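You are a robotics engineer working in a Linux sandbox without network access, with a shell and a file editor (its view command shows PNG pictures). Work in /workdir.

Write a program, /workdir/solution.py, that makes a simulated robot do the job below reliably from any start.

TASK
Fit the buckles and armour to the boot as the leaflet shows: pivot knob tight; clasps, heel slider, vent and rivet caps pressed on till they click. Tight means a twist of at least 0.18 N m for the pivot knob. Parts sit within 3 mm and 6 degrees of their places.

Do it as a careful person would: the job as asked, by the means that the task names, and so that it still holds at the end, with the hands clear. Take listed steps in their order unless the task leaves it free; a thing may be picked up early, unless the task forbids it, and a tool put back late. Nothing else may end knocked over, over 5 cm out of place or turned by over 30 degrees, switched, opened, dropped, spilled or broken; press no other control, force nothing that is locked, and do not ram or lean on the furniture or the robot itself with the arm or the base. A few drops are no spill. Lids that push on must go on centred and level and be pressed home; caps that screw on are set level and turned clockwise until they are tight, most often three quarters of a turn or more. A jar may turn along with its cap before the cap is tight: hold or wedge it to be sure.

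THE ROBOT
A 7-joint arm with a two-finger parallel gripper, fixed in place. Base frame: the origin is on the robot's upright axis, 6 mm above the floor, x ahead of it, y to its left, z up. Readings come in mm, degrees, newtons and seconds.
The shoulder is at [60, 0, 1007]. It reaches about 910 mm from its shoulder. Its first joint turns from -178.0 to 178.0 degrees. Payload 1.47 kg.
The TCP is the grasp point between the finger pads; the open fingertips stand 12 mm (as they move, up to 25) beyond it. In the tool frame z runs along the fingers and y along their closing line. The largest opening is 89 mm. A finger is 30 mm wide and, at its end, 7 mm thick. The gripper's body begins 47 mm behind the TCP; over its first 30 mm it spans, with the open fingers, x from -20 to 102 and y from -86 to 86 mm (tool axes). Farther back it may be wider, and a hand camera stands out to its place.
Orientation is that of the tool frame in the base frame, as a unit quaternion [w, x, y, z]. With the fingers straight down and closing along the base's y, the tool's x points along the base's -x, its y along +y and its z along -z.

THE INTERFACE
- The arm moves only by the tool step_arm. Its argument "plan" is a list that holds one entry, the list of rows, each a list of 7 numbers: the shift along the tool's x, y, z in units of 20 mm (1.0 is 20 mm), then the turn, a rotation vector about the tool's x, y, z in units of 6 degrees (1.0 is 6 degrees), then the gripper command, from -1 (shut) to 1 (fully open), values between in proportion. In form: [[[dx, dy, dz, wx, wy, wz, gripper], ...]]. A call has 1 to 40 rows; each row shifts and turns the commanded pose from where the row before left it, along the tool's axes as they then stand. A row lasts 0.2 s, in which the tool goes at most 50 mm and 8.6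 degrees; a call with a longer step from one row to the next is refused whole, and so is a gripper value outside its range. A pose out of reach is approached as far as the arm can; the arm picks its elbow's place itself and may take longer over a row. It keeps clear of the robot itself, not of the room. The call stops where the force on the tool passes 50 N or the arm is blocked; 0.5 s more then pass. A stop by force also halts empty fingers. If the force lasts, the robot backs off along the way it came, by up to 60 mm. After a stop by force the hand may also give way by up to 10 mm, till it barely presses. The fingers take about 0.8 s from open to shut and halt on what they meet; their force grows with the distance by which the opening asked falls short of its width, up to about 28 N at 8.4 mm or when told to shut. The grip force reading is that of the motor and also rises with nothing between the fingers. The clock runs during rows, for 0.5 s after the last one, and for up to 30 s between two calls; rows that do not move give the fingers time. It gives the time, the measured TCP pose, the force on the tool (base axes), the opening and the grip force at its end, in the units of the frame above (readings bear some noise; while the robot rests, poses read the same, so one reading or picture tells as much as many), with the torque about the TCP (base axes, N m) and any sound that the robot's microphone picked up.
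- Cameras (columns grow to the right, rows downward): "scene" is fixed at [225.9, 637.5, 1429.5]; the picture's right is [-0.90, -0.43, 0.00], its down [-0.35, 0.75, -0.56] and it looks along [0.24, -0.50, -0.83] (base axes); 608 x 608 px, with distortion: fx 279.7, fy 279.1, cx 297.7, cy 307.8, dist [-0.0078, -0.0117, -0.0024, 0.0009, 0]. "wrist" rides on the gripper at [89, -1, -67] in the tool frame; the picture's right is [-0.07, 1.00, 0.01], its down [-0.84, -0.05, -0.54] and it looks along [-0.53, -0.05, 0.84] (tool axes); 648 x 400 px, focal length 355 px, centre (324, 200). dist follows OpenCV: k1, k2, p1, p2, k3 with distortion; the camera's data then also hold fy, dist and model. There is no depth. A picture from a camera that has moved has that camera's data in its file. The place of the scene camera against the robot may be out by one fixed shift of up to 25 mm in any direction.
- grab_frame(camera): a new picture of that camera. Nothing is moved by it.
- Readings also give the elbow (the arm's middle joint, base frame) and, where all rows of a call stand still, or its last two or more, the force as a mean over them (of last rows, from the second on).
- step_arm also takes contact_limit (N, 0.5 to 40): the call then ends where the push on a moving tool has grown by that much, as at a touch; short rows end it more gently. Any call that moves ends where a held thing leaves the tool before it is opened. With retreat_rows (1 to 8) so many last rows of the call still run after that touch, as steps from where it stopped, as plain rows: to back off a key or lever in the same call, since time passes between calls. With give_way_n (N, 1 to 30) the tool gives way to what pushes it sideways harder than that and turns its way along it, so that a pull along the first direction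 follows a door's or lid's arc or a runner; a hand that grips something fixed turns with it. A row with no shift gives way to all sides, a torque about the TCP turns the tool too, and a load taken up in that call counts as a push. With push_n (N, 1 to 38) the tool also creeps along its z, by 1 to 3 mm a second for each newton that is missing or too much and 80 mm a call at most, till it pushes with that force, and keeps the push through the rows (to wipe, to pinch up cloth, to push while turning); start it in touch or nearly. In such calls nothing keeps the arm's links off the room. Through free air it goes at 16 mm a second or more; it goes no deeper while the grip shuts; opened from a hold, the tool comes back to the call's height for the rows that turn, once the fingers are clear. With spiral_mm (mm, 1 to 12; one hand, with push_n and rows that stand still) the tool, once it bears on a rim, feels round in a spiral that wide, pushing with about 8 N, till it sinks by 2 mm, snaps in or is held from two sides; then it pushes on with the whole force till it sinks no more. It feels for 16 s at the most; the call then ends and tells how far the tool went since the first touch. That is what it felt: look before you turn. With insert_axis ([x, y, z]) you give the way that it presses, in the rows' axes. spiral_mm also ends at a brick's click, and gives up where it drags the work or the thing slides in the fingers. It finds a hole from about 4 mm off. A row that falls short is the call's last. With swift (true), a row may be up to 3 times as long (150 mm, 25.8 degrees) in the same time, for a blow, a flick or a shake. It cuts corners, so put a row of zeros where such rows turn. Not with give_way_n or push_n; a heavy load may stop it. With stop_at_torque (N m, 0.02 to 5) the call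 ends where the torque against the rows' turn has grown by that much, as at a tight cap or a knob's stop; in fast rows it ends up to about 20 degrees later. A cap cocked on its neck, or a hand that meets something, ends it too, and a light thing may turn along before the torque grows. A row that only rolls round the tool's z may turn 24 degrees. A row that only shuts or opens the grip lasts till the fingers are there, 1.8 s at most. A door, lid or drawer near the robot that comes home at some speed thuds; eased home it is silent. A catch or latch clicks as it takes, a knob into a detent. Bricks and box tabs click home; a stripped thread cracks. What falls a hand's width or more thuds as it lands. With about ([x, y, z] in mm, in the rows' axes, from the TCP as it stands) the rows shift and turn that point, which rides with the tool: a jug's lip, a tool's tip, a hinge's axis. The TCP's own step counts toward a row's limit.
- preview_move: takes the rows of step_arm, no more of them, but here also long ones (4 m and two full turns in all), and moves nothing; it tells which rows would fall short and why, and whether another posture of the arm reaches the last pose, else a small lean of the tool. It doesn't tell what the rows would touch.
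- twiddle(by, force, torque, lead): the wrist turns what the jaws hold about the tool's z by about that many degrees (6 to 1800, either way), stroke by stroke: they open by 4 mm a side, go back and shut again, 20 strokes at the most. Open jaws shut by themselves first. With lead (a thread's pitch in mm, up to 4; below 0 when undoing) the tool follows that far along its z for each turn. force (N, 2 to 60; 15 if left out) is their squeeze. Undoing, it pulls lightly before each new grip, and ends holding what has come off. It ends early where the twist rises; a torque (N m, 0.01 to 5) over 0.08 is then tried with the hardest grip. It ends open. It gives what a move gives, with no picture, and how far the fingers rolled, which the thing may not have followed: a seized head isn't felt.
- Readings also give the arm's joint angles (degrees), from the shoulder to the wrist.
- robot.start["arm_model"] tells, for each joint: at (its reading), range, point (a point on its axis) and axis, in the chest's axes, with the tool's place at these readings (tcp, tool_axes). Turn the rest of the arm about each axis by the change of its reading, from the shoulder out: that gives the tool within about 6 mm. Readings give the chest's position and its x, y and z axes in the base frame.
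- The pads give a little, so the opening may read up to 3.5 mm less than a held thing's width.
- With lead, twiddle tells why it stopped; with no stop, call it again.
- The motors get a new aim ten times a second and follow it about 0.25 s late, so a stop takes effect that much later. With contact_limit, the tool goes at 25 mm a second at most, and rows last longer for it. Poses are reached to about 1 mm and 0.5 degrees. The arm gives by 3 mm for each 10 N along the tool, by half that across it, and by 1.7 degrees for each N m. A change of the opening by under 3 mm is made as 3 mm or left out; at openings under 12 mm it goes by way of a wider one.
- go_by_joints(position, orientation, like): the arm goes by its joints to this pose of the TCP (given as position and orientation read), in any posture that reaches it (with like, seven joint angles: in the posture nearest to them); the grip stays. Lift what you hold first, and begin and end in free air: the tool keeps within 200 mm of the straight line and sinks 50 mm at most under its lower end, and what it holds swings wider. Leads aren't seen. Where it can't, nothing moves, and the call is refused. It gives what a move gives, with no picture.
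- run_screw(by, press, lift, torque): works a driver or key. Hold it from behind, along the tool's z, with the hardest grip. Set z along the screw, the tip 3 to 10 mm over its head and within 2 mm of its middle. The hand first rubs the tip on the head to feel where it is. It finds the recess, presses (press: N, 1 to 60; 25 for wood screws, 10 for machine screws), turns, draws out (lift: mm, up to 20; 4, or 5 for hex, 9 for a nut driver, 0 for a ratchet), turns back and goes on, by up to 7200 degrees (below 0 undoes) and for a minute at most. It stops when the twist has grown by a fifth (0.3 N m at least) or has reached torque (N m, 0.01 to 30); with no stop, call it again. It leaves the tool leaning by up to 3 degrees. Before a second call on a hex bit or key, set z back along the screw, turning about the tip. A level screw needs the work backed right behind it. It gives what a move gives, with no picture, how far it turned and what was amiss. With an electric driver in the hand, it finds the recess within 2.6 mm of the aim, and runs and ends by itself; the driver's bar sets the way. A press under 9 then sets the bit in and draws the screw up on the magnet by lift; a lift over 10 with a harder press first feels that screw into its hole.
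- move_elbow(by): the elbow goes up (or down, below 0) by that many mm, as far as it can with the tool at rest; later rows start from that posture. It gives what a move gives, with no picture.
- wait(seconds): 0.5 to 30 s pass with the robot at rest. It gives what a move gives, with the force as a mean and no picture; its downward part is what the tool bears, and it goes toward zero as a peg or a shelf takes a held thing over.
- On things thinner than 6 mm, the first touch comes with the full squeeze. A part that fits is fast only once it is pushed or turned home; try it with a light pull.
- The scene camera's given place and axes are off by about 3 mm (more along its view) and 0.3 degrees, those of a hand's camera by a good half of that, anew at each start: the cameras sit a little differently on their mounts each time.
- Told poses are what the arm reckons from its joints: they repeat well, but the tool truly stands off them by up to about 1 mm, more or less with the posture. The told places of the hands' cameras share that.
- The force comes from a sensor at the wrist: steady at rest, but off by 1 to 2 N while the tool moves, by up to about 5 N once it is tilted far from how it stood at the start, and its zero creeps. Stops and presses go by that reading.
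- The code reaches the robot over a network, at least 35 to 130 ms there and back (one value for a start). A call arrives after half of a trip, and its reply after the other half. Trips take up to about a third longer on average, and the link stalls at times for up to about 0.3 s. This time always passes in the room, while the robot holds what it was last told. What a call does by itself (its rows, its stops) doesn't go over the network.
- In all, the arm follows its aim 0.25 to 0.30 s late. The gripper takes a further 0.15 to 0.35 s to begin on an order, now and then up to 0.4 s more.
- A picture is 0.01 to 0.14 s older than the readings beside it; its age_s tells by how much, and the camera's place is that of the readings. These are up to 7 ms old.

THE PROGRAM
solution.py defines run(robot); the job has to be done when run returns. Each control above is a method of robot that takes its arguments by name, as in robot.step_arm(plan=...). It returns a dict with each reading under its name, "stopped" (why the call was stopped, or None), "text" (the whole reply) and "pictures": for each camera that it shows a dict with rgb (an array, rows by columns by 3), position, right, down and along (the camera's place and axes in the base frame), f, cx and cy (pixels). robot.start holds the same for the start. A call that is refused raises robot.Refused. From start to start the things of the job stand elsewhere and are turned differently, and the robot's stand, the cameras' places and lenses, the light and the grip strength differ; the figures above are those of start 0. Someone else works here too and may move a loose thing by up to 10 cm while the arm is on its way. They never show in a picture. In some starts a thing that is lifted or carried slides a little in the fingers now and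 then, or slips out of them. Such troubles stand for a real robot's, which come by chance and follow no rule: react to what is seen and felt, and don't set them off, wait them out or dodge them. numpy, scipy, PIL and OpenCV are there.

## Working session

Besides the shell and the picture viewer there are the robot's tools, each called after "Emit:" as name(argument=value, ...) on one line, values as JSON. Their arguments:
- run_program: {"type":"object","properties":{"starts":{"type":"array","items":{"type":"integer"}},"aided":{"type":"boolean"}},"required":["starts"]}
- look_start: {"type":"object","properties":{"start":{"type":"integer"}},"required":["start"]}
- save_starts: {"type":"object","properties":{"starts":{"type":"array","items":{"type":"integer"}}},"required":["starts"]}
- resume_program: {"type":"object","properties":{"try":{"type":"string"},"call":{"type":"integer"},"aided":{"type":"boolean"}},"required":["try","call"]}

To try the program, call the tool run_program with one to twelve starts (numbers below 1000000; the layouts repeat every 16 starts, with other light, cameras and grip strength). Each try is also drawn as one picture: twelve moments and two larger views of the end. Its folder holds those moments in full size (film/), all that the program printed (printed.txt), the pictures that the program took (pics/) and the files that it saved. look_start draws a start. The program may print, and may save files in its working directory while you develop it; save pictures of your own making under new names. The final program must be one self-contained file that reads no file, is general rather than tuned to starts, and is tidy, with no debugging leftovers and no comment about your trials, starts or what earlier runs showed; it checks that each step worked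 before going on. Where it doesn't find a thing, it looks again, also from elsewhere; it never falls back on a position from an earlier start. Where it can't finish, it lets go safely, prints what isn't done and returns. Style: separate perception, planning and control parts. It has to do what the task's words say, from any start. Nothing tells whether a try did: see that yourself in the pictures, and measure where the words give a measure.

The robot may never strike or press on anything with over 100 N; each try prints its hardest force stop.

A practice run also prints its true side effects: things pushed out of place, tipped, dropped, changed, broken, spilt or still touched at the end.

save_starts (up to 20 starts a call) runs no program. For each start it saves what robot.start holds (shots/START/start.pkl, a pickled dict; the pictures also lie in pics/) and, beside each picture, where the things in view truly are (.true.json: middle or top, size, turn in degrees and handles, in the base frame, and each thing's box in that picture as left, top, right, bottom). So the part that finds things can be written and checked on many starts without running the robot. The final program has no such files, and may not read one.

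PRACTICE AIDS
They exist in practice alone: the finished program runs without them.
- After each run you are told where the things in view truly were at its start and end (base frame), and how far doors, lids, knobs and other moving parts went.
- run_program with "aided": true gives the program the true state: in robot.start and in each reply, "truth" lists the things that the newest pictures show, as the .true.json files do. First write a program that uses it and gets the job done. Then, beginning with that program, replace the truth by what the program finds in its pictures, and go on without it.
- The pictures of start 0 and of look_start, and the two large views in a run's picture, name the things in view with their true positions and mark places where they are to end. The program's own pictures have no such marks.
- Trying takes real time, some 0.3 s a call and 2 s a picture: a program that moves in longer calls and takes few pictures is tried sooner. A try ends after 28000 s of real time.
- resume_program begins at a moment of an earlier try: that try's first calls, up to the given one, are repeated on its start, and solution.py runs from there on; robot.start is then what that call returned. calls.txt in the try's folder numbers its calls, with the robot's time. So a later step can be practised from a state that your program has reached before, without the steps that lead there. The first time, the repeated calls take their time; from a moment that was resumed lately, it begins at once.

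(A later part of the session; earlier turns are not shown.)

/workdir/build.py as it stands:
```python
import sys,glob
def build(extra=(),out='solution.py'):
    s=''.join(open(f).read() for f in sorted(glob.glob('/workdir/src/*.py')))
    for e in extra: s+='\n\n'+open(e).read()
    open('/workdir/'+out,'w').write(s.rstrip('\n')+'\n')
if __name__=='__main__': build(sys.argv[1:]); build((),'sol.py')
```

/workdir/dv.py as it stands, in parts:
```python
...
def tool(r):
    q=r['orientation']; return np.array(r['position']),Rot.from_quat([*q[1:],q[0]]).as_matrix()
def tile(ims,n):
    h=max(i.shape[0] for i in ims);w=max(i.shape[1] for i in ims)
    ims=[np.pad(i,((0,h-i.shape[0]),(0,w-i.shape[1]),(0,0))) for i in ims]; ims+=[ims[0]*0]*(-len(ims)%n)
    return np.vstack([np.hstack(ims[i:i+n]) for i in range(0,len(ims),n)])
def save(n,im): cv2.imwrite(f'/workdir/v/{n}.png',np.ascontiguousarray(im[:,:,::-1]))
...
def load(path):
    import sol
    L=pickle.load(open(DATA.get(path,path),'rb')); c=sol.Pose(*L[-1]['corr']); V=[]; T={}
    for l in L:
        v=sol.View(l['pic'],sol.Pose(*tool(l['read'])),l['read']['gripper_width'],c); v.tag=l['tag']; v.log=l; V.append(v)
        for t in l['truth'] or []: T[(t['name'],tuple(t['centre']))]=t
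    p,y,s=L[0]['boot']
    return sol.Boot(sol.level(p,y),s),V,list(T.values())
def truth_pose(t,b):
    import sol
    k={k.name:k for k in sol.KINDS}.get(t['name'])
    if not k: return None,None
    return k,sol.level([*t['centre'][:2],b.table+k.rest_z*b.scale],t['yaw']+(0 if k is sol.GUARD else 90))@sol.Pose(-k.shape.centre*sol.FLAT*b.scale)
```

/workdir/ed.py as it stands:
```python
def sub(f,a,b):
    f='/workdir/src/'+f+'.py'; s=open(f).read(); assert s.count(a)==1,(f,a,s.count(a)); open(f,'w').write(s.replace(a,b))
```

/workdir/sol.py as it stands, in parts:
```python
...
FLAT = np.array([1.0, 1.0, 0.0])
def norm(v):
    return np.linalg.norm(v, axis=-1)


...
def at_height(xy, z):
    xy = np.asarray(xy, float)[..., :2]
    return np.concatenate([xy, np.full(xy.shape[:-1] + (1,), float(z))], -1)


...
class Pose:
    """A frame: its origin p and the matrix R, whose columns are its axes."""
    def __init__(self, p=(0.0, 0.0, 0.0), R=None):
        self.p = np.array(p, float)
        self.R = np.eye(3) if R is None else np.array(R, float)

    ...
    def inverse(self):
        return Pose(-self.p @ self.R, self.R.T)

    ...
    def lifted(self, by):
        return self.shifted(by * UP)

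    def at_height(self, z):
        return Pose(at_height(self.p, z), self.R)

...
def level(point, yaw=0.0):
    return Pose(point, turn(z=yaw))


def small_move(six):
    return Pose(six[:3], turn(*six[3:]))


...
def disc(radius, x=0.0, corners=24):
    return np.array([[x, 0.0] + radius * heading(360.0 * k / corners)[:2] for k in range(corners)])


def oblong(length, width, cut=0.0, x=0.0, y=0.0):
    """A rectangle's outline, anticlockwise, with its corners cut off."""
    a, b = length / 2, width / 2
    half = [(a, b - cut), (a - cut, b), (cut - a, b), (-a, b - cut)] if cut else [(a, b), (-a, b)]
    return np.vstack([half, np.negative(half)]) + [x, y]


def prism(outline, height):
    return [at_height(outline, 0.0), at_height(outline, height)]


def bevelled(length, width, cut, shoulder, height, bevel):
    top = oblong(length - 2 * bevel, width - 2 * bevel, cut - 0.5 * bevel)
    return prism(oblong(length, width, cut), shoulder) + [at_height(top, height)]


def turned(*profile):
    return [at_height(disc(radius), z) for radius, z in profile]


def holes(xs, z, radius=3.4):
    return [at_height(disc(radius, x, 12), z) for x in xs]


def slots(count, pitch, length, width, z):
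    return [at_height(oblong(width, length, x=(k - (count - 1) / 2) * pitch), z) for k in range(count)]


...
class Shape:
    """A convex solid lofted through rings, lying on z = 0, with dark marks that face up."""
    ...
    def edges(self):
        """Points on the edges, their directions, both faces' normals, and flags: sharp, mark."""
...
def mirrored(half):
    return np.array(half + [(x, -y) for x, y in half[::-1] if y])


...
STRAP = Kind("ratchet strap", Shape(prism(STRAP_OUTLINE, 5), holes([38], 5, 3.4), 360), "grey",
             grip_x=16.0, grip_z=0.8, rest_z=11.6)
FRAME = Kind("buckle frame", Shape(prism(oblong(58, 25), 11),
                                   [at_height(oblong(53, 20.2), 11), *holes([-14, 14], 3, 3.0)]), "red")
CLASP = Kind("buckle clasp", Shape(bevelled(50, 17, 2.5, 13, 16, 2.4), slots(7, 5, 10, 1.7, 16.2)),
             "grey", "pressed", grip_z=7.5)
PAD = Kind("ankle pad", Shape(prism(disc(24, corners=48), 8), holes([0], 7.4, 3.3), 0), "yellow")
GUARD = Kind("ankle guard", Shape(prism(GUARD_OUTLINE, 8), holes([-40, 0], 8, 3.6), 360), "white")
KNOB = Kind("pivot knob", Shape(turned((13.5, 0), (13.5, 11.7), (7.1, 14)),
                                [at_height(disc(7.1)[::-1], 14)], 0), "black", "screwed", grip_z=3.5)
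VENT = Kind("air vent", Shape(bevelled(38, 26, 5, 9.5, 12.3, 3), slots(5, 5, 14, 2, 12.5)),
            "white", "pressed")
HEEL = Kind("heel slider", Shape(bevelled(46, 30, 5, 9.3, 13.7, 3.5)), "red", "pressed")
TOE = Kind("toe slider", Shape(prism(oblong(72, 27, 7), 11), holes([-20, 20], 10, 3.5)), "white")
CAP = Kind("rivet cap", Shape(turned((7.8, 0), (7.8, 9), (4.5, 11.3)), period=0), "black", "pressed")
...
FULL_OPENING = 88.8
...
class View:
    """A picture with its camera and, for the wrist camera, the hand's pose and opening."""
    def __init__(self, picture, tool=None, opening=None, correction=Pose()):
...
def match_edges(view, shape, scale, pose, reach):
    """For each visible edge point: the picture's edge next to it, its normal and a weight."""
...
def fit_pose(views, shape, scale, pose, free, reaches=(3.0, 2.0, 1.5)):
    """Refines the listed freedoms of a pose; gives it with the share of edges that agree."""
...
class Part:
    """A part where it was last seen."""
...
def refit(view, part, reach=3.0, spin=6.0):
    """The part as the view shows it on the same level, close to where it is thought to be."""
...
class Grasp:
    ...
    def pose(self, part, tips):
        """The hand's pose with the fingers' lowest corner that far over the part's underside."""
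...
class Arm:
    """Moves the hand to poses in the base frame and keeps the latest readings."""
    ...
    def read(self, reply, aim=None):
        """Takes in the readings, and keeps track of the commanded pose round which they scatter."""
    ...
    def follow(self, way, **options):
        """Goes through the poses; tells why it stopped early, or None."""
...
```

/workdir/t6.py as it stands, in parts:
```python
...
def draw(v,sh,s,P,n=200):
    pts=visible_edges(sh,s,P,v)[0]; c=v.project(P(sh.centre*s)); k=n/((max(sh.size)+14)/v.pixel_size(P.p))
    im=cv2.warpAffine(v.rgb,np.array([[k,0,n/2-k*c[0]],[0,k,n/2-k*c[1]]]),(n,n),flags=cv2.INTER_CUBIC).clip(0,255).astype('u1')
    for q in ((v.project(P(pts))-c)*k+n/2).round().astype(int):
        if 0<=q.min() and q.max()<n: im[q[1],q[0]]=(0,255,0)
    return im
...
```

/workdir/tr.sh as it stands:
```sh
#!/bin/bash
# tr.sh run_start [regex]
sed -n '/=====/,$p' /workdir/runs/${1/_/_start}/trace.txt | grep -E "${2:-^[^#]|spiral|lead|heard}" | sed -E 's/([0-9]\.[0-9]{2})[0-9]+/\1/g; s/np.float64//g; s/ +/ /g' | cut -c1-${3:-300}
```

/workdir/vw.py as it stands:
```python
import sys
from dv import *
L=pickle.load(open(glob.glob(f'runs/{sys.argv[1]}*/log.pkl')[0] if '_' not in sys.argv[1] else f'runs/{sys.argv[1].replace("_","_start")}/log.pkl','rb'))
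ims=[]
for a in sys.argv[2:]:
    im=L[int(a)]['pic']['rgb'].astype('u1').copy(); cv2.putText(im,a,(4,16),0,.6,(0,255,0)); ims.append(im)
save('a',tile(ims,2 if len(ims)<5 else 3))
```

View /workdir/v/a.png

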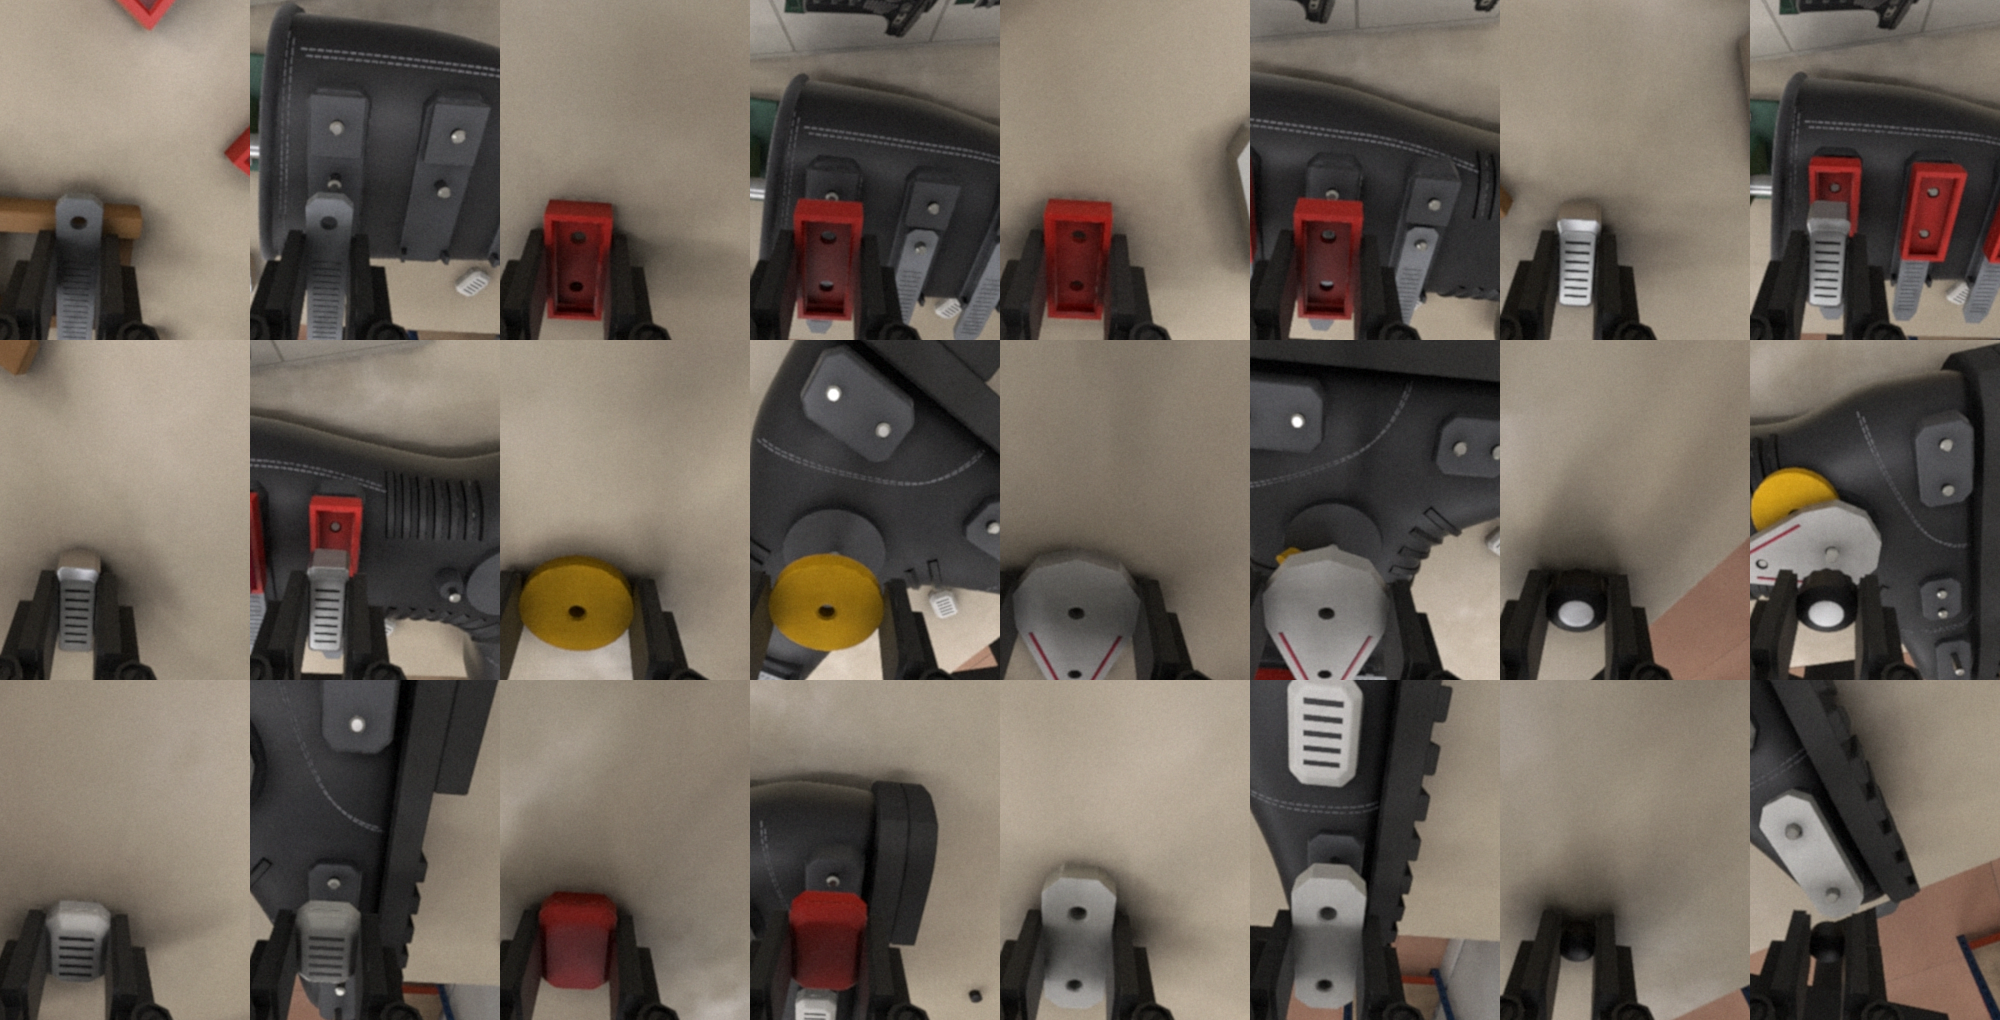

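```bash
cd /workdir && ./tr.sh 013_16 '.' 260 | sed -n '/ankle pad/,/ankle guard/p' | sed -n '8,40p'; python3 - <<'E'
import sys; sys.path.insert(0,'/workdir')
from dv import *
L=pickle.load(open('runs/013_start16/log.pkl','rb'))
for i in range(98,109):
    print(i,L[i]['read']['position'],[(t['centre'],t['tilt'],t['foot_top_z']) for t in L[i]['truth'] if t['name']=='ankle pad'])
E
python3 vw.py 013_16 99 100 101 102
```

```text
#370 take/go 6 [601.3, 39.6, 802.7] F [0.1, 0.1, -0.1] w 64.3 0.0 [4, 26, 0, 111, 0, 43, -11] 
#371 pic 98
near 0.57 [602.01 39.38 733.67] 0.0
#372 take/go 1 [602.4, 39.4, 780.5] F [0.1, 0.2, -0.1] w 64.3 0.1 [4, 29, 0, 111, 0, 40, -11] 
#373 take/go 6 {'contact_limit': 4.0} [602.2, 39.3, 760.1] F [-0.1, 0.2, -0.3] w 64.3 0.1 [4, 31, 0, 111, 0, 38, -11] 
#374 take/feel 11 {'contact_limit': 2.5} [602.4, 39.2, 754.9] F [0.2, 0.2, 0.1] w 64.3 0.4 [4, 32, 0, 111, 0, 37, -11] stopped in row 8: touch
touch True 1.34
#375 take/go 1 [602.0, 39.1, 759.1] F [-0.1, 0.2, -0.5] w 64.3 0.0 [4, 31, 0, 111, 0, 38, -11] 
#376 take/set_opening 1 [602.0, 39.2, 759.0] F [-0.2, 0.1, -0.4] w 46.4 28.3 [4, 31, 0, 111, 0, 38, -11] 
#377 pic 99
held 0.57 [ 0.94 0.25 23.99] [-0. -0. 14.95] -0.20
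#378 rise/go 7 [601.3, 39.9, 930.9] F [0.1, 0.3, -0.6] w 46.4 27.1 [4, 16, 0, 103, 0, 61, -11] 
#379 travel/go 7 [535.7, 305.3, 931.1] F [-0.3, 0.2, -0.3] w 46.4 27.1 [27, 20, 7, 97, -3, 63, 51] 
#380 fit/go 1 [536.0, 306.0, 908.8] F [0.5, 0.1, 0.1] w 46.4 27.9 [27, 21, 6, 99, -3, 60, 51] 
#381 pic 100
pins [8, 9, 10, 11, 12, 13] [[-0.49, 0.65], [-0.18, 0.57], [-0.08, 0.41], [-0.3, 0.66], [-0.43, 0.38], [-0.06, 0.15]]
#382 fit/go 1 [535.0, 304.4, 903.2] F [0.0, 0.2, -0.3] w 46.4 27.3 [27, 21, 6, 100, -3, 59, 51] 
#383 fit/feel 33 {'contact_limit': 8.0} [535.3, 309.8, 894.0] F [0.4, 0.7, -0.1] w 14.4 28.0 [27, 22, 7, 100, -3, 57, 51] stopped in row 11: the held thing left the tool
#384 run/fit 0 {'seconds': 0.5} [535.4, 309.8, 894.0] F [0.2, 0.5, -0.1] w 14.4 28.0 [27, 22, 7, 100, -3, 58, 51] 
seat [ -1.55 -4.71 -17.89] [ 0.2 0.5 -0.1]
#385 run/fit 3 {'push_n': 10, 'spiral_mm': 3} [534.8, 309.0, 893.9] F [-4.5, 6.3, 6.4] w 13.2 28.1 [27, 22, 7, 101, -3, 57, 49] the tool went since the first touch: [-0.4, -0.8, -0.3]
#386 run/fit 0 {'seconds': 0.5} [534.8, 308.9, 893.9] F [-4.5, 6.3, 6.5] w 13.2 27.8 [27, 22, 7, 101, -3, 57, 49] 
press [ -1.81 -3.8 -17.79] [-4.5 6.3 6.5]
#387 pic 101
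#388 fit/set_opening 1 [534.9, 308.9, 893.8] F [-0.2, 0.1, 0.0] w 54.8 0.1 [27, 22, 7, 101, -3, 57, 49] 
#389 fit/go 2 [538.5, 302.0, 933.7] F [-0.1, 0.1, -0.2] w 54.8 0.0 [26, 20, 7, 98, -2, 62, 49] 
#390 pic 102
truth [-7.44 5.11 19. ] -46.61
#391 rise/go 1 [538.4, 302.1, 933.4] F [0.0, 0.1, -0.2] w 54.8 0.0 [26, 20, 7, 98, -2, 62, 49] 
===== ankle guard
98 [601.3, 39.6, 802.7] [([602.0, 40.0, 738.0], 0, [734.0, 742.0])]
99 [602.0, 39.2, 759.0] [([602.0, 40.0, 739.0], 1, [734.0, 743.0])]
100 [536.0, 306.0, 908.8] [([535.0, 306.0, 888.0], 1, [883.0, 892.0])]
101 [534.8, 308.9, 893.9] [([533.0, 312.0, 875.0], 90, [851.0, 899.0])]
102 [538.5, 302.0, 933.7] [([533.0, 313.0, 875.0], 66, [852.0, 899.0])]
103 [583.4, 129.0, 931.8] [([533.0, 313.0, 875.0], 66, [852.0, 899.0])]
104 [635.8, 115.9, 802.2] [([533.0, 313.0, 875.0], 66, [852.0, 899.0])]
105 [636.3, 116.3, 758.6] [([533.0, 313.0, 875.0], 66, [852.0, 899.0])]
106 [536.1, 305.8, 915.6] [([535.0, 320.0, 872.0], 51, [851.0, 892.0])]
107 [536.6, 305.9, 884.9] [([541.0, 330.0, 857.0], 0, [853.0, 861.0])]
108 [535.7, 306.0, 929.3] [([541.0, 330.0, 857.0], 0, [853.0, 861.0])]
```

View /workdir/v/a.png

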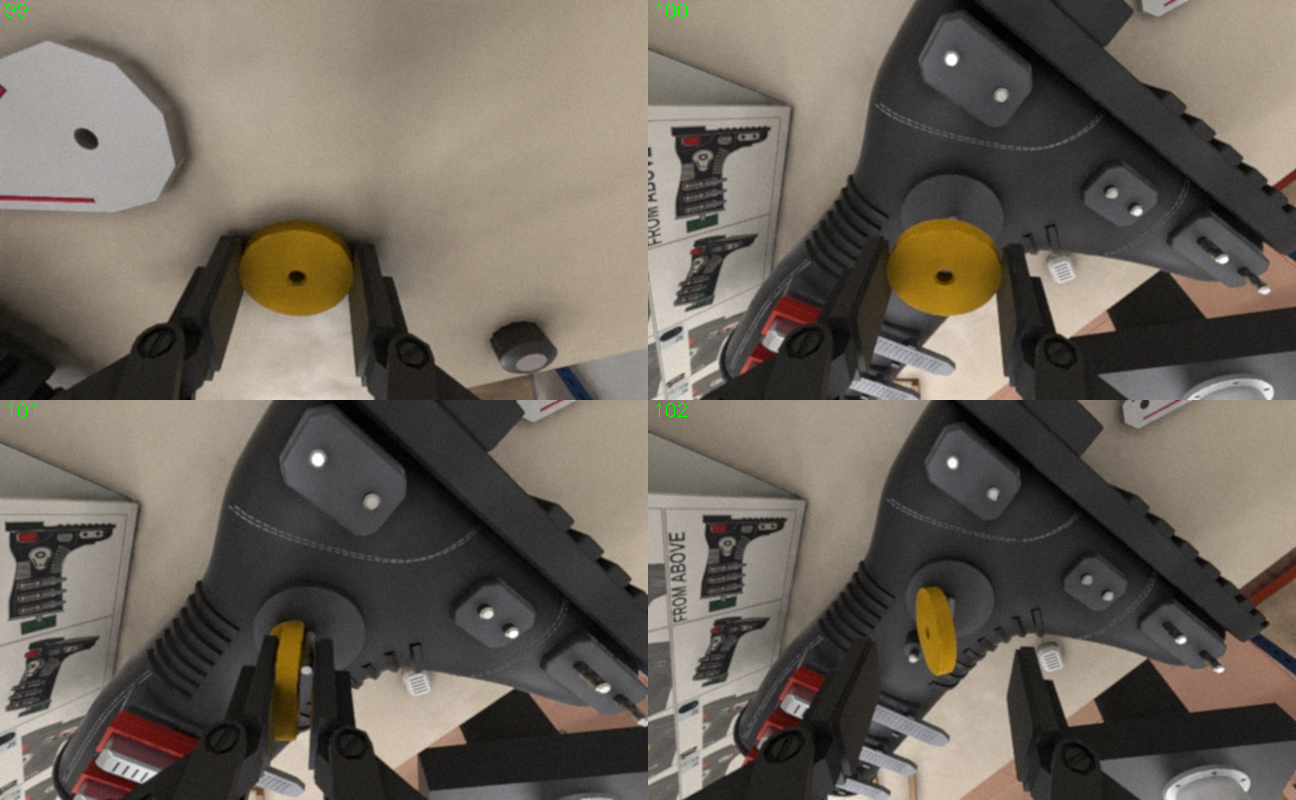

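```bash
cd /workdir && cat > xk.py <<'E'
np.set_printoptions(precision=2,suppress=True,linewidth=170)
def run(robot):
    arm=Arm(robot); arm.grip=-1.0
    def show(tag):
        y=robot.grab_frame(camera='wrist')
        print(tag,arm.pose.p,arm.force,arm.opening,[(t['centre'],t['tilt']) for t in y['truth'] if t['name']=='ankle pad'])
    show('s')
    g=arm.aim
    for i in range(1,14):
        s=arm.follow([g.lifted(-i)]); show('%d %s'%(i,s))
        if abs(arm.force[2])>25: break
E
python3 build.py xk.py
```

```text
(no output)
```

Emit:
resume_program(try="013_start16", call=382, aided=true)

```text
start 16: the program ran to its end; ended at 615 s after 28 calls; force stops 0; side effects: boot pad is still touched; picture: runs/016_start16/film.png
truly, at the start (base frame, mm): ratchet strap middle [82.0, 511.0, 748.0], turned -14.0 degrees; buckle frame middle [691.0, -10.0, 740.0], turned -32.0 degrees; ratchet strap middle [132.0, 499.0, 748.0], turned -14.0 degrees; buckle frame middle [238.0, 607.0, 740.0], turned -50.0 degrees; ratchet strap middle [181.0, 486.0, 748.0], turned -14.0 degrees; buckle frame middle [278.0, 544.0, 740.0], turned -45.0 degrees; ankle pad middle [602.0, 40.0, 738.0], turned -40.0 degrees; ankle guard middle [628.0, 128.0, 739.0], turned -54.0 degrees; toe slider middle [165.0, 642.0, 740.0], turned -23.0 degrees; buckle clasp middle [199.0, 412.0, 742.0], turned -47.0 degrees; buckle clasp middle [294.0, 412.0, 742.0], turned -20.0 degrees; buckle clasp middle [707.0, 139.0, 742.0], turned -55.0 degrees; pivot knob middle [591.0, -80.0, 741.0], turned -60.0 degrees; heel slider middle [742.0, 314.0, 741.0], turned -71.0 degrees; air vent middle [378.0, 228.0, 740.0], turned -76.0 degrees; rivet cap middle [572.0,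 -5.0, 740.0], turned -45.0 degrees
truly, at the end (base frame, mm): ratchet strap middle [410.0, 405.0, 855.0], turned -47.0 degrees; buckle frame middle [410.0, 476.0, 863.0], turned -47.0 degrees; ratchet strap middle [445.0, 368.0, 855.0], turned -47.0 degrees; buckle frame middle [445.0, 439.0, 863.0], turned 133.0 degrees; ratchet strap middle [374.0, 442.0, 855.0], turned -46.0 degrees; buckle frame middle [481.0, 402.0, 863.0], turned 133.0 degrees; ankle pad middle [537.0, 303.0, 871.0], turned -69.0 degrees; ankle guard middle [628.0, 128.0, 739.0], turned -54.0 degrees; toe slider middle [165.0, 642.0, 740.0], turned -23.0 degrees; buckle clasp middle [410.0, 476.0, 871.0], turned -47.0 degrees; buckle clasp middle [481.0, 402.0, 871.0], turned -48.0 degrees; buckle clasp middle [446.0, 439.0, 871.0], turned -47.0 degrees; pivot knob middle [591.0, -80.0, 741.0], turned -60.0 degrees; heel slider middle [742.0, 314.0, 741.0], turned -71.0 degrees; air vent middle [378.0, 228.0, 740.0], turned -76.0 degrees; rivet cap middle [572.0, -5.0, 740.0], turned -45.0 degrees
s [535.  304.4 903.4] [ 0.   0.2 -0.3] 46.4 [([535.0, 304.0, 883.0], 1)]
1 None [534.9 304.6 902.5] [ 0.   0.2 -0.3] 46.4 [([535.0, 305.0, 882.0], 1)]
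2 None [535.  304.4 901.4] [ 0.   0.1 -0.2] 46.4 [([535.0, 305.0, 881.0], 1)]
3 None [534.9 304.5 900.4] [-0.1  0.1 -0.1] 46.4 [([535.0, 305.0, 880.0], 1)]
4 None [535.  304.5 899.3] [-0.1  0.2 -0.1] 46.4 [([535.0, 305.0, 879.0], 1)]
5 None [532.6 307.6 898.2] [-2.9  2.6  0.2] 43.6 [([533.0, 308.0, 878.0], 58)]
6 None [532.6 307.4 898.2] [-5.6  6.2  0.4] 43.6 [([533.0, 308.0, 878.0], 57)]
7 None [533.1 307.4 897.8] [-9.7  8.   3.1] 43.6 [([533.0, 308.0, 877.0], 54)]
8 None [535.2 308.4 893.9] [-7.2 14.5 -1.3] 42.0 [([535.0, 308.0, 877.0], 47)]
9 None [535.2 308.1 894. ] [-2.8 20.7 -3.3] 42.0 [([535.0, 308.0, 877.0], 46)]
10 None [535.3 308.1 894.1] [-0.5 27.1 -5.7] 42.0 [([535.0, 308.0, 877.0], 46)]
11 None [535.4 308.  894.3] [ 1.4 30.4 -4.4] 42.4 [([535.0, 308.0, 877.0], 45)]
12 None [535.3 307.9 894.2] [ 3.8 36.  -2.8] 42.4 [([535.0, 308.0, 877.0], 44)]
13 None [538.6 302.9 889.7] [12.5 38.5 -7.4] 38.4 [([537.0, 303.0, 871.0], 13)]
```

```bash
cd /workdir && python3 - <<'E'
from dv import *
F=sorted(glob.glob('runs/016_start16/pics/*wrist*.png')); print(len(F),F[-16:])
save('a',tile([cv2.imread(f)[130:400,150:450,::-1].repeat(2,0).repeat(2,1) for f in (F[-11],F[-10],F[-9],F[-8],F[-5],F[-1])],3))
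E
```

```text
15 ['runs/016_start16/pics/428_wrist.png', 'runs/016_start16/pics/429_wrist.png', 'runs/016_start16/pics/431_wrist.png', 'runs/016_start16/pics/434_wrist.png', 'runs/016_start16/pics/436_wrist.png', 'runs/016_start16/pics/438_wrist.png', 'runs/016_start16/pics/440_wrist.png', 'runs/016_start16/pics/442_wrist.png', 'runs/016_start16/pics/444_wrist.png', 'runs/016_start16/pics/446_wrist.png', 'runs/016_start16/pics/448_wrist.png', 'runs/016_start16/pics/450_wrist.png', 'runs/016_start16/pics/452_wrist.png', 'runs/016_start16/pics/454_wrist.png', 'runs/016_start16/pics/456_wrist.png']
```

View /workdir/v/a.png

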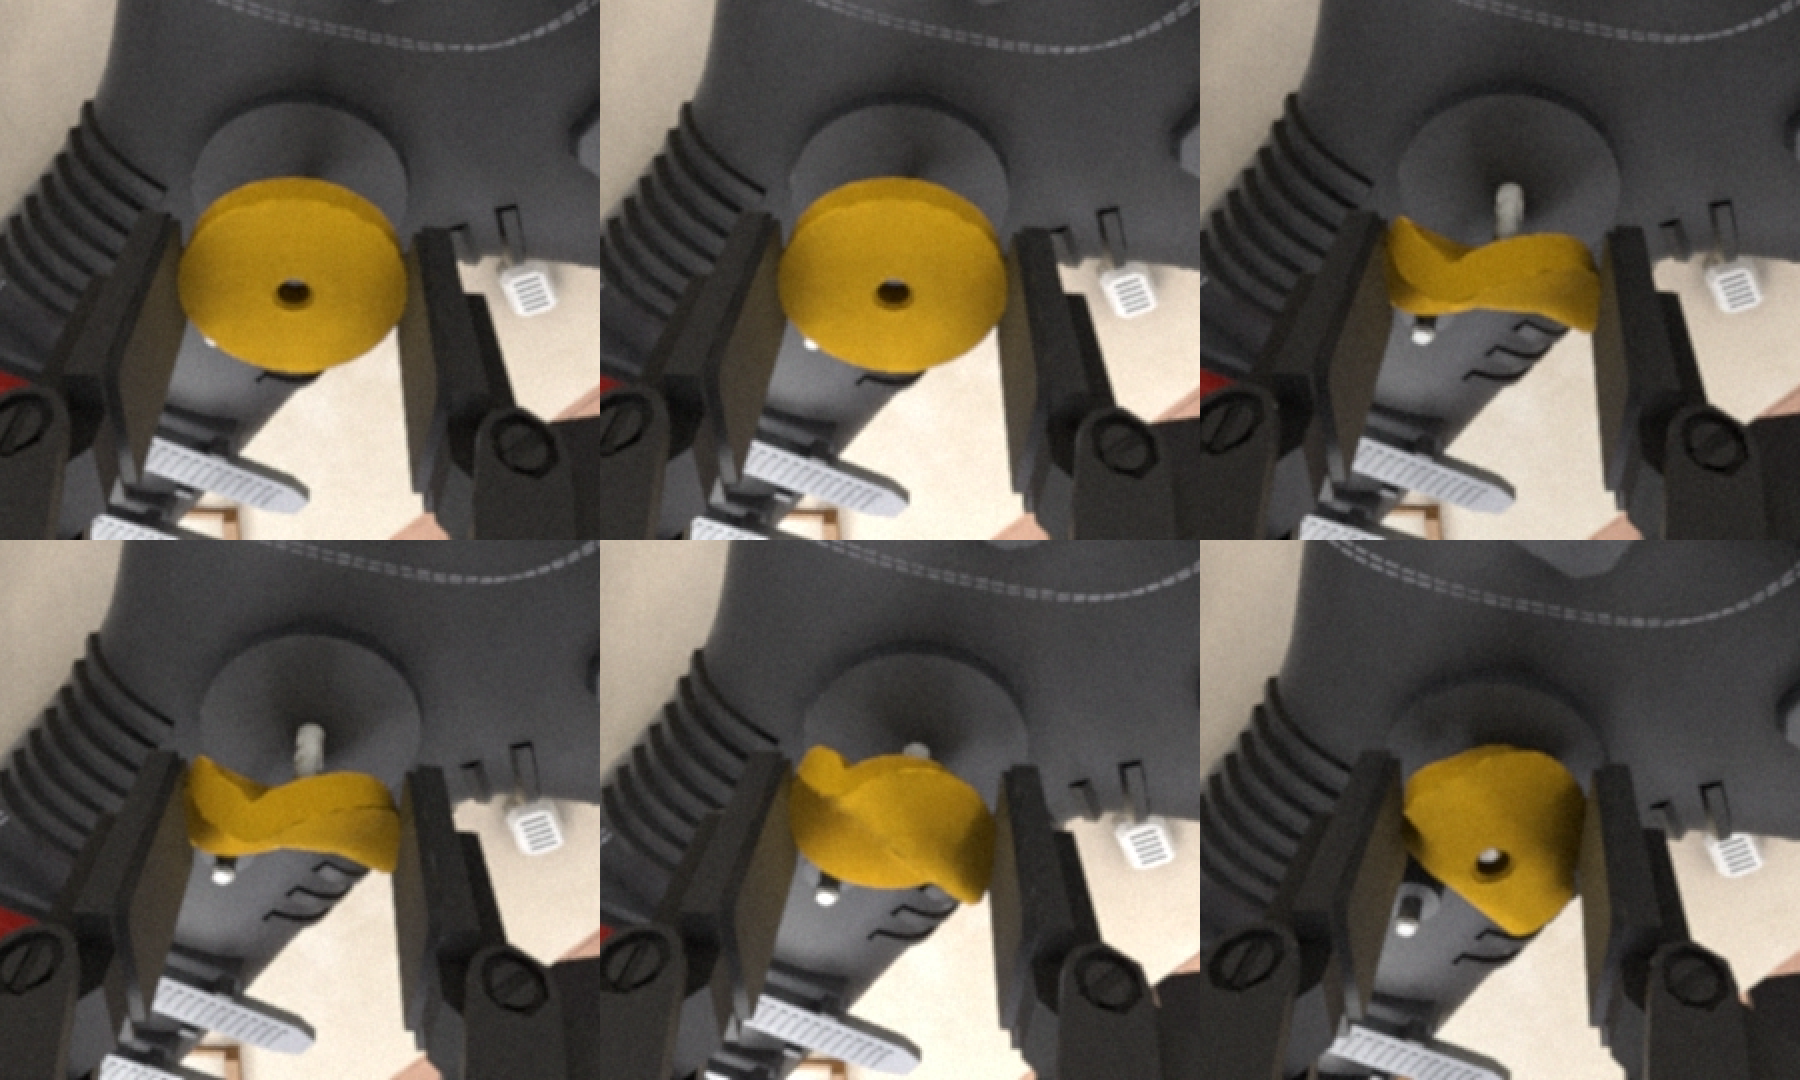

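```bash
cd /workdir; cat > xk.py <<'E'
np.set_printoptions(precision=2,suppress=True,linewidth=170)
def run(robot):
    arm=Arm(robot)
    def op(w):
        arm.grip=2*w/FULL_OPENING-1
        r=robot.step_arm(plan=[[[0]*6+[arm.grip]]]); arm.read(r,arm.aim); r2=robot.wait(seconds=0.5); return w,r['gripper_width'],r['finger_force'],r2['gripper_width'],r2['finger_force']
    for w in (48,47.5,47.25,47,46.75,46.5,46.25,46,45.75,45.5,45,44.5,44,43,41):
        print(op(54),op(w))
E
python3 build.py xk.py
```

```text
(no output)
```

Emit:
resume_program(try="013_start16", call=375)

```text
start 16: the program ran to its end; ended at 662 s after 61 calls; force stops 0; side effects: boot pad is still touched; picture: runs/017_start16/film.png
truly, at the start (base frame, mm): ratchet strap middle [82.0, 511.0, 748.0], turned -14.0 degrees; buckle frame middle [691.0, -10.0, 740.0], turned -32.0 degrees; ratchet strap middle [132.0, 499.0, 748.0], turned -14.0 degrees; buckle frame middle [238.0, 607.0, 740.0], turned -50.0 degrees; ratchet strap middle [181.0, 486.0, 748.0], turned -14.0 degrees; buckle frame middle [278.0, 544.0, 740.0], turned -45.0 degrees; ankle pad middle [602.0, 40.0, 738.0], turned -40.0 degrees; ankle guard middle [628.0, 128.0, 739.0], turned -54.0 degrees; toe slider middle [165.0, 642.0, 740.0], turned -23.0 degrees; buckle clasp middle [199.0, 412.0, 742.0], turned -47.0 degrees; buckle clasp middle [294.0, 412.0, 742.0], turned -20.0 degrees; buckle clasp middle [707.0, 139.0, 742.0], turned -55.0 degrees; pivot knob middle [591.0, -80.0, 741.0], turned -60.0 degrees; heel slider middle [742.0, 314.0, 741.0], turned -71.0 degrees; air vent middle [378.0, 228.0, 740.0], turned -76.0 degrees; rivet cap middle [572.0, -5.0, 740.0], turned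 -45.0 degrees
truly, at the end (base frame, mm): ratchet strap middle [410.0, 405.0, 855.0], turned -47.0 degrees; buckle frame middle [410.0, 476.0, 863.0], turned -47.0 degrees; ratchet strap middle [445.0, 368.0, 855.0], turned -47.0 degrees; buckle frame middle [445.0, 439.0, 863.0], turned 133.0 degrees; ratchet strap middle [374.0, 442.0, 855.0], turned -46.0 degrees; buckle frame middle [481.0, 402.0, 863.0], turned 133.0 degrees; ankle pad middle [602.0, 40.0, 738.0], turned -40.0 degrees; ankle guard middle [628.0, 128.0, 739.0], turned -54.0 degrees; toe slider middle [165.0, 642.0, 740.0], turned -23.0 degrees; buckle clasp middle [410.0, 476.0, 871.0], turned -47.0 degrees; buckle clasp middle [481.0, 402.0, 871.0], turned -48.0 degrees; buckle clasp middle [446.0, 439.0, 871.0], turned -47.0 degrees; pivot knob middle [591.0, -80.0, 741.0], turned -60.0 degrees; air vent middle [378.0, 228.0, 740.0], turned -76.0 degrees; rivet cap middle [572.0, -5.0, 740.0], turned -45.0 degrees
(54, 54.4, 0.1, 54.4, 0.0) (48, 48.4, 0.1, 48.4, 0.1)
(54, 54.4, 0.0, 54.4, 0.0) (47.5, 47.5, 0.0, 47.5, 0.1)
(54, 54.4, 0.0, 54.4, 0.1) (47.25, 47.5, 0.0, 47.5, 0.1)
(54, 54.4, 0.1, 54.4, 0.1) (47, 47.5, 0.0, 47.5, 0.0)
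(54, 54.4, 0.0, 54.4, 0.0) (46.75, 46.4, 0.0, 46.4, 0.1)
(54, 54.4, 0.0, 54.4, 0.1) (46.5, 46.4, 0.0, 46.4, 0.1)
(54, 54.4, 0.1, 54.4, 0.0) (46.25, 46.4, 0.1, 46.4, 0.2)
(54, 54.4, 0.0, 54.4, 0.1) (46, 46.4, 0.1, 46.4, 0.1)
(54, 54.4, 0.1, 54.4, 0.0) (45.75, 46.0, 1.4, 46.0, 0.8)
(54, 54.0, 0.1, 54.0, 0.0) (45.5, 46.0, 2.1, 46.0, 2.8)
(54, 54.0, 0.1, 54.0, 0.0) (45, 46.4, 4.8, 46.4, 5.3)
(54, 54.0, 0.0, 54.0, 0.1) (44.5, 46.4, 5.0, 46.4, 5.4)
(54, 54.0, 0.1, 54.0, 0.0) (44, 46.4, 9.0, 46.4, 8.2)
(54, 54.0, 0.1, 54.0, 0.1) (43, 46.4, 13.7, 46.4, 13.5)
(54, 54.0, 0.0, 54.0, 0.0) (41, 46.4, 22.3, 46.4, 22.4)
```

```bash
cd /workdir && python3 - <<'E'
from ed import sub
sub('c1_view','''    def __init__(self, picture, tool=None, opening=None, correction=Pose()):
        self.rgb = np.asarray(picture["rgb"], np.float32)
''','''    def __init__(self, picture, tool=None, opening=None, correction=Pose()):
        self.picture = picture
        self.rgb = np.asarray(picture["rgb"], np.float32)
''')
sub('c1_view','''    def project(self, points):''','''    @cached_property
    def halved(self):
        """The view with pixels twice as large, for things close by."""
        rgb = cv2.resize(self.rgb, None, fx=0.5, fy=0.5, interpolation=cv2.INTER_AREA)
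        cx, cy = (self.middle - 0.5) / 2
        picture = dict(self.picture, rgb=rgb, f=self.focal / 2, cx=cx, cy=cy)
        return View(picture, self.tool, self.opening, self.told.inverse() @ self.camera)

    def project(self, points):''')
E
python3 build.py; cat > t16.py <<'E'
from dv import *
from sol import *
from t6 import draw
from t14 import H
import sys
M={STRAP:([49,5,44,9,-37,-48,5,5,38,3.4],lambda p:Shape(prism(mirrored([(p[0],p[1]),(p[2],p[3]),(p[4],p[3]),(p[5],p[6])]),p[7]),holes([38],p[7],p[9]),360)),
FRAME:([58,25,11,53,19.5,4,3.2],lambda p:Shape(prism(oblong(*p[:2]),p[2]),[at_height(oblong(*p[3:5]),p[2]),*holes([-14,14],p[5],p[6])])),
CLASP:([50,17,2.5,13,16,2.4,5,10,1.7],lambda p:Shape(bevelled(*p[:6]),slots(7,*p[6:9],p[4]+.2))),
PAD:([23.8,8,7.4,3.3],lambda p:Shape(prism(disc(p[0],0,48),p[1]),holes([0],p[2],p[3]),0)),
GUARD:([27,21.8,15.9,8.3,25.7,-8.5,-52.5,10.5,-56.8,8,3.4],lambda p:Shape(prism(mirrored([(p[0],0),(p[1],p[2]),(p[3],p[4]),(p[5],p[4]),(p[6],p[7]),(p[8],0)]),p[9]),holes([-40,0],p[9],p[10]),360)),
KNOB:([13.5,11.7,7.1,14],lambda p:Shape(turned((p[0],0),(p[0],p[1]),(p[2],p[3])),[at_height(disc(p[2])[::-1],p[3])],0)),
VENT:([38,26,5,9.5,12.3,3,5,14,2],lambda p:Shape(bevelled(*p[:6]),slots(5,*p[6:9],p[4]+.2))),
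HEEL:([46,30,5,9.3,13.7,3.5],lambda p:Shape(bevelled(*p[:6]))),
TOE:([72,27,7,11,10.5,3.4],lambda p:Shape(prism(oblong(*p[:3]),p[3]),holes([-20,20],p[4],p[5]))),
CAP:([7.8,9,4.5,11.3],lambda p:Shape(turned((p[0],0),(p[0],p[1]),(p[2],p[3])),[],0))}
def lsq(k,I,free_z=0.3):
    p0,mk=M[k]; p0=np.array(p0,float)+1e-3; p=p0.copy(); z0=[i[2].p[2] for i in I]
    for reach in (4,3,3,2,2,2):
        sh=mk(p); shs=[mk(p+1e-5*e) for e in np.eye(len(p))]; A=[];B=[];W=[]
        for n,(V,s,P) in enumerate(I):
            for v in V:
                pts,found,nor,w,mark=match_edges(v,sh,s,P,reach)
                if not len(pts): continue
                idx=cKDTree(sh.edges[0]*s).query(pts)[1]
                r=lambda Q,q:((v.project(Q(q))-found)*nor).sum(1); r0=r(P,pts)
                J=np.zeros((len(pts),len(p)+4*len(I)))
                for j,h in enumerate(shs): J[:,j]=(r(P,h.edges[0][idx]*s)-r0)/1e-5
                for j,a in enumerate((0,1,2,5)): J[:,len(p)+4*n+j]=(r(P@small_move(np.eye(6)[a]*.01),pts)-r0)/.01
                A.append(J);B.append(r0);W.append(w)
        A=np.vstack(A);B=np.concatenate(B);W=np.concatenate(W); x=np.zeros(A.shape[1])
        pr=np.r_[[1.]*len(p),[.01,.01,3/free_z**2,.1]*len(I)]; off=np.r_[p-p0,np.ravel([[0,0,i[2].p[2]-z,0] for i,z in zip(I,z0)])]
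        for soft in (reach,reach/2,reach/3):
            t=W/(1+((B+A@x)/soft)**2); x=-np.linalg.solve(A.T@(A*t[:,None])+np.diag(pr),A.T@(t*B)+pr*off)
        p=p+x[:len(p)]
        for i,d in zip(I,x[len(p):].reshape(-1,4)): i[2]=i[2]@small_move([*d[:3],0,0,d[3]])
    print(k.name,len(I),p0,'->',p,'dz %.2f'%np.mean([i[2].p[2]-z for i,z in zip(I,z0)]),'score',*['%.2f'%np.mean([fit_pose([v],h,s,P,[0,1,5])[1] for V,s,P in I for v in V]) for h in (k.shape,mk(p))]); return mk(p)
if __name__=='__main__':
  I={k:[] for k in M}
  for path in sum((glob.glob(f'runs/{a}*/log.pkl') for a in sys.argv[1:]),[]):
    b,V,T=load(path)
    for i,v in enumerate(V):
        if v.tag.startswith(('take','approach')) and V[i-1].tag.startswith('look_at'):
            aim=v.tool([0,0,65]); c=[t for t in v.log['truth'] if norm(t['centre']-aim)<28]
            if not c: continue
            t=min(c,key=lambda t:norm(t['centre']-aim)); k,P=truth_pose(t,b)
            if not k or t['tilt']>2: continue
            q=max((refit(V[i-1],Part(k,P@level(k.shape.centre*FLAT*b.scale*(f>0)*2,f),b.scale)) for f in (0,180)),key=lambda q:q.score)
            I[k].append([[V[i-1],v],b.scale,q.pose])
  ims=[]
  for k in M:
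    sh=lsq(k,I[k]); ims+=[draw(I[k][j][0][1],sh,*I[k][j][1:],380) for j in (0,-1)]
  save('a',tile(ims,5))
E
python3 t16.py 013
```

```text
ratchet strap 6 [ 49.    5.   44.    9.  -37.  -48.    5.    5.   38.    3.4] -> [ 48.93   5.35  44.51   9.16 -37.36 -47.86   4.91   5.16  38.     3.17] dz 0.01 score 0.81 0.87
buckle frame 7 [58.  25.  11.  53.  19.5  4.   3.2] -> [57.62 24.8  11.04 57.77 24.86  5.22  3.04] dz 0.11 score 0.55 0.87
buckle clasp 10 [50.  17.   2.5 13.  16.   2.4  5.  10.   1.7] -> [49.28 14.94  1.77 13.13 16.28  0.14  5.   10.    2.07] dz -0.00 score 0.55 0.72
ankle pad 2 [23.8  8.   7.4  3.3] -> [23.66  7.48  7.37  3.05] dz 0.17 score 0.57 0.78
ankle guard 2 [ 27.   21.8  15.9   8.3  25.7  -8.5 -52.5  10.5 -56.8   8.    3.4] -> [ 27.27  21.97  16.02   8.34  25.75  -8.36 -52.19  10.96 -56.99   9.12   3.15] dz 0.02 score 0.67 0.88
pivot knob 2 [13.5 11.7  7.1 14. ] -> [13.41 11.5   7.33 13.88] dz 0.09 score 0.82 0.88
air vent 2 [38.  26.   5.   9.5 12.3  3.   5.  14.   2. ] -> [37.04 26.01  4.86  9.14 13.17  3.01  5.   14.    2.23] dz 0.02 score 0.68 0.71
heel slider 5 [46.  30.   5.   9.3 13.7  3.5] -> [45.52 29.07  4.79  7.98  9.49 -0.18] dz -0.01 score 0.58 0.87
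toe slider 2 [72.  27.   7.  11.  10.5  3.4] -> [72.18 27.21  7.18 11.13 10.51  3.18] dz 0.01 score 0.79 0.87
rivet cap 2 [ 7.8  9.   4.5 11.3] -> [ 7.69  9.15  4.5  11.3 ] dz 0.03 score 0.88 0.89
```

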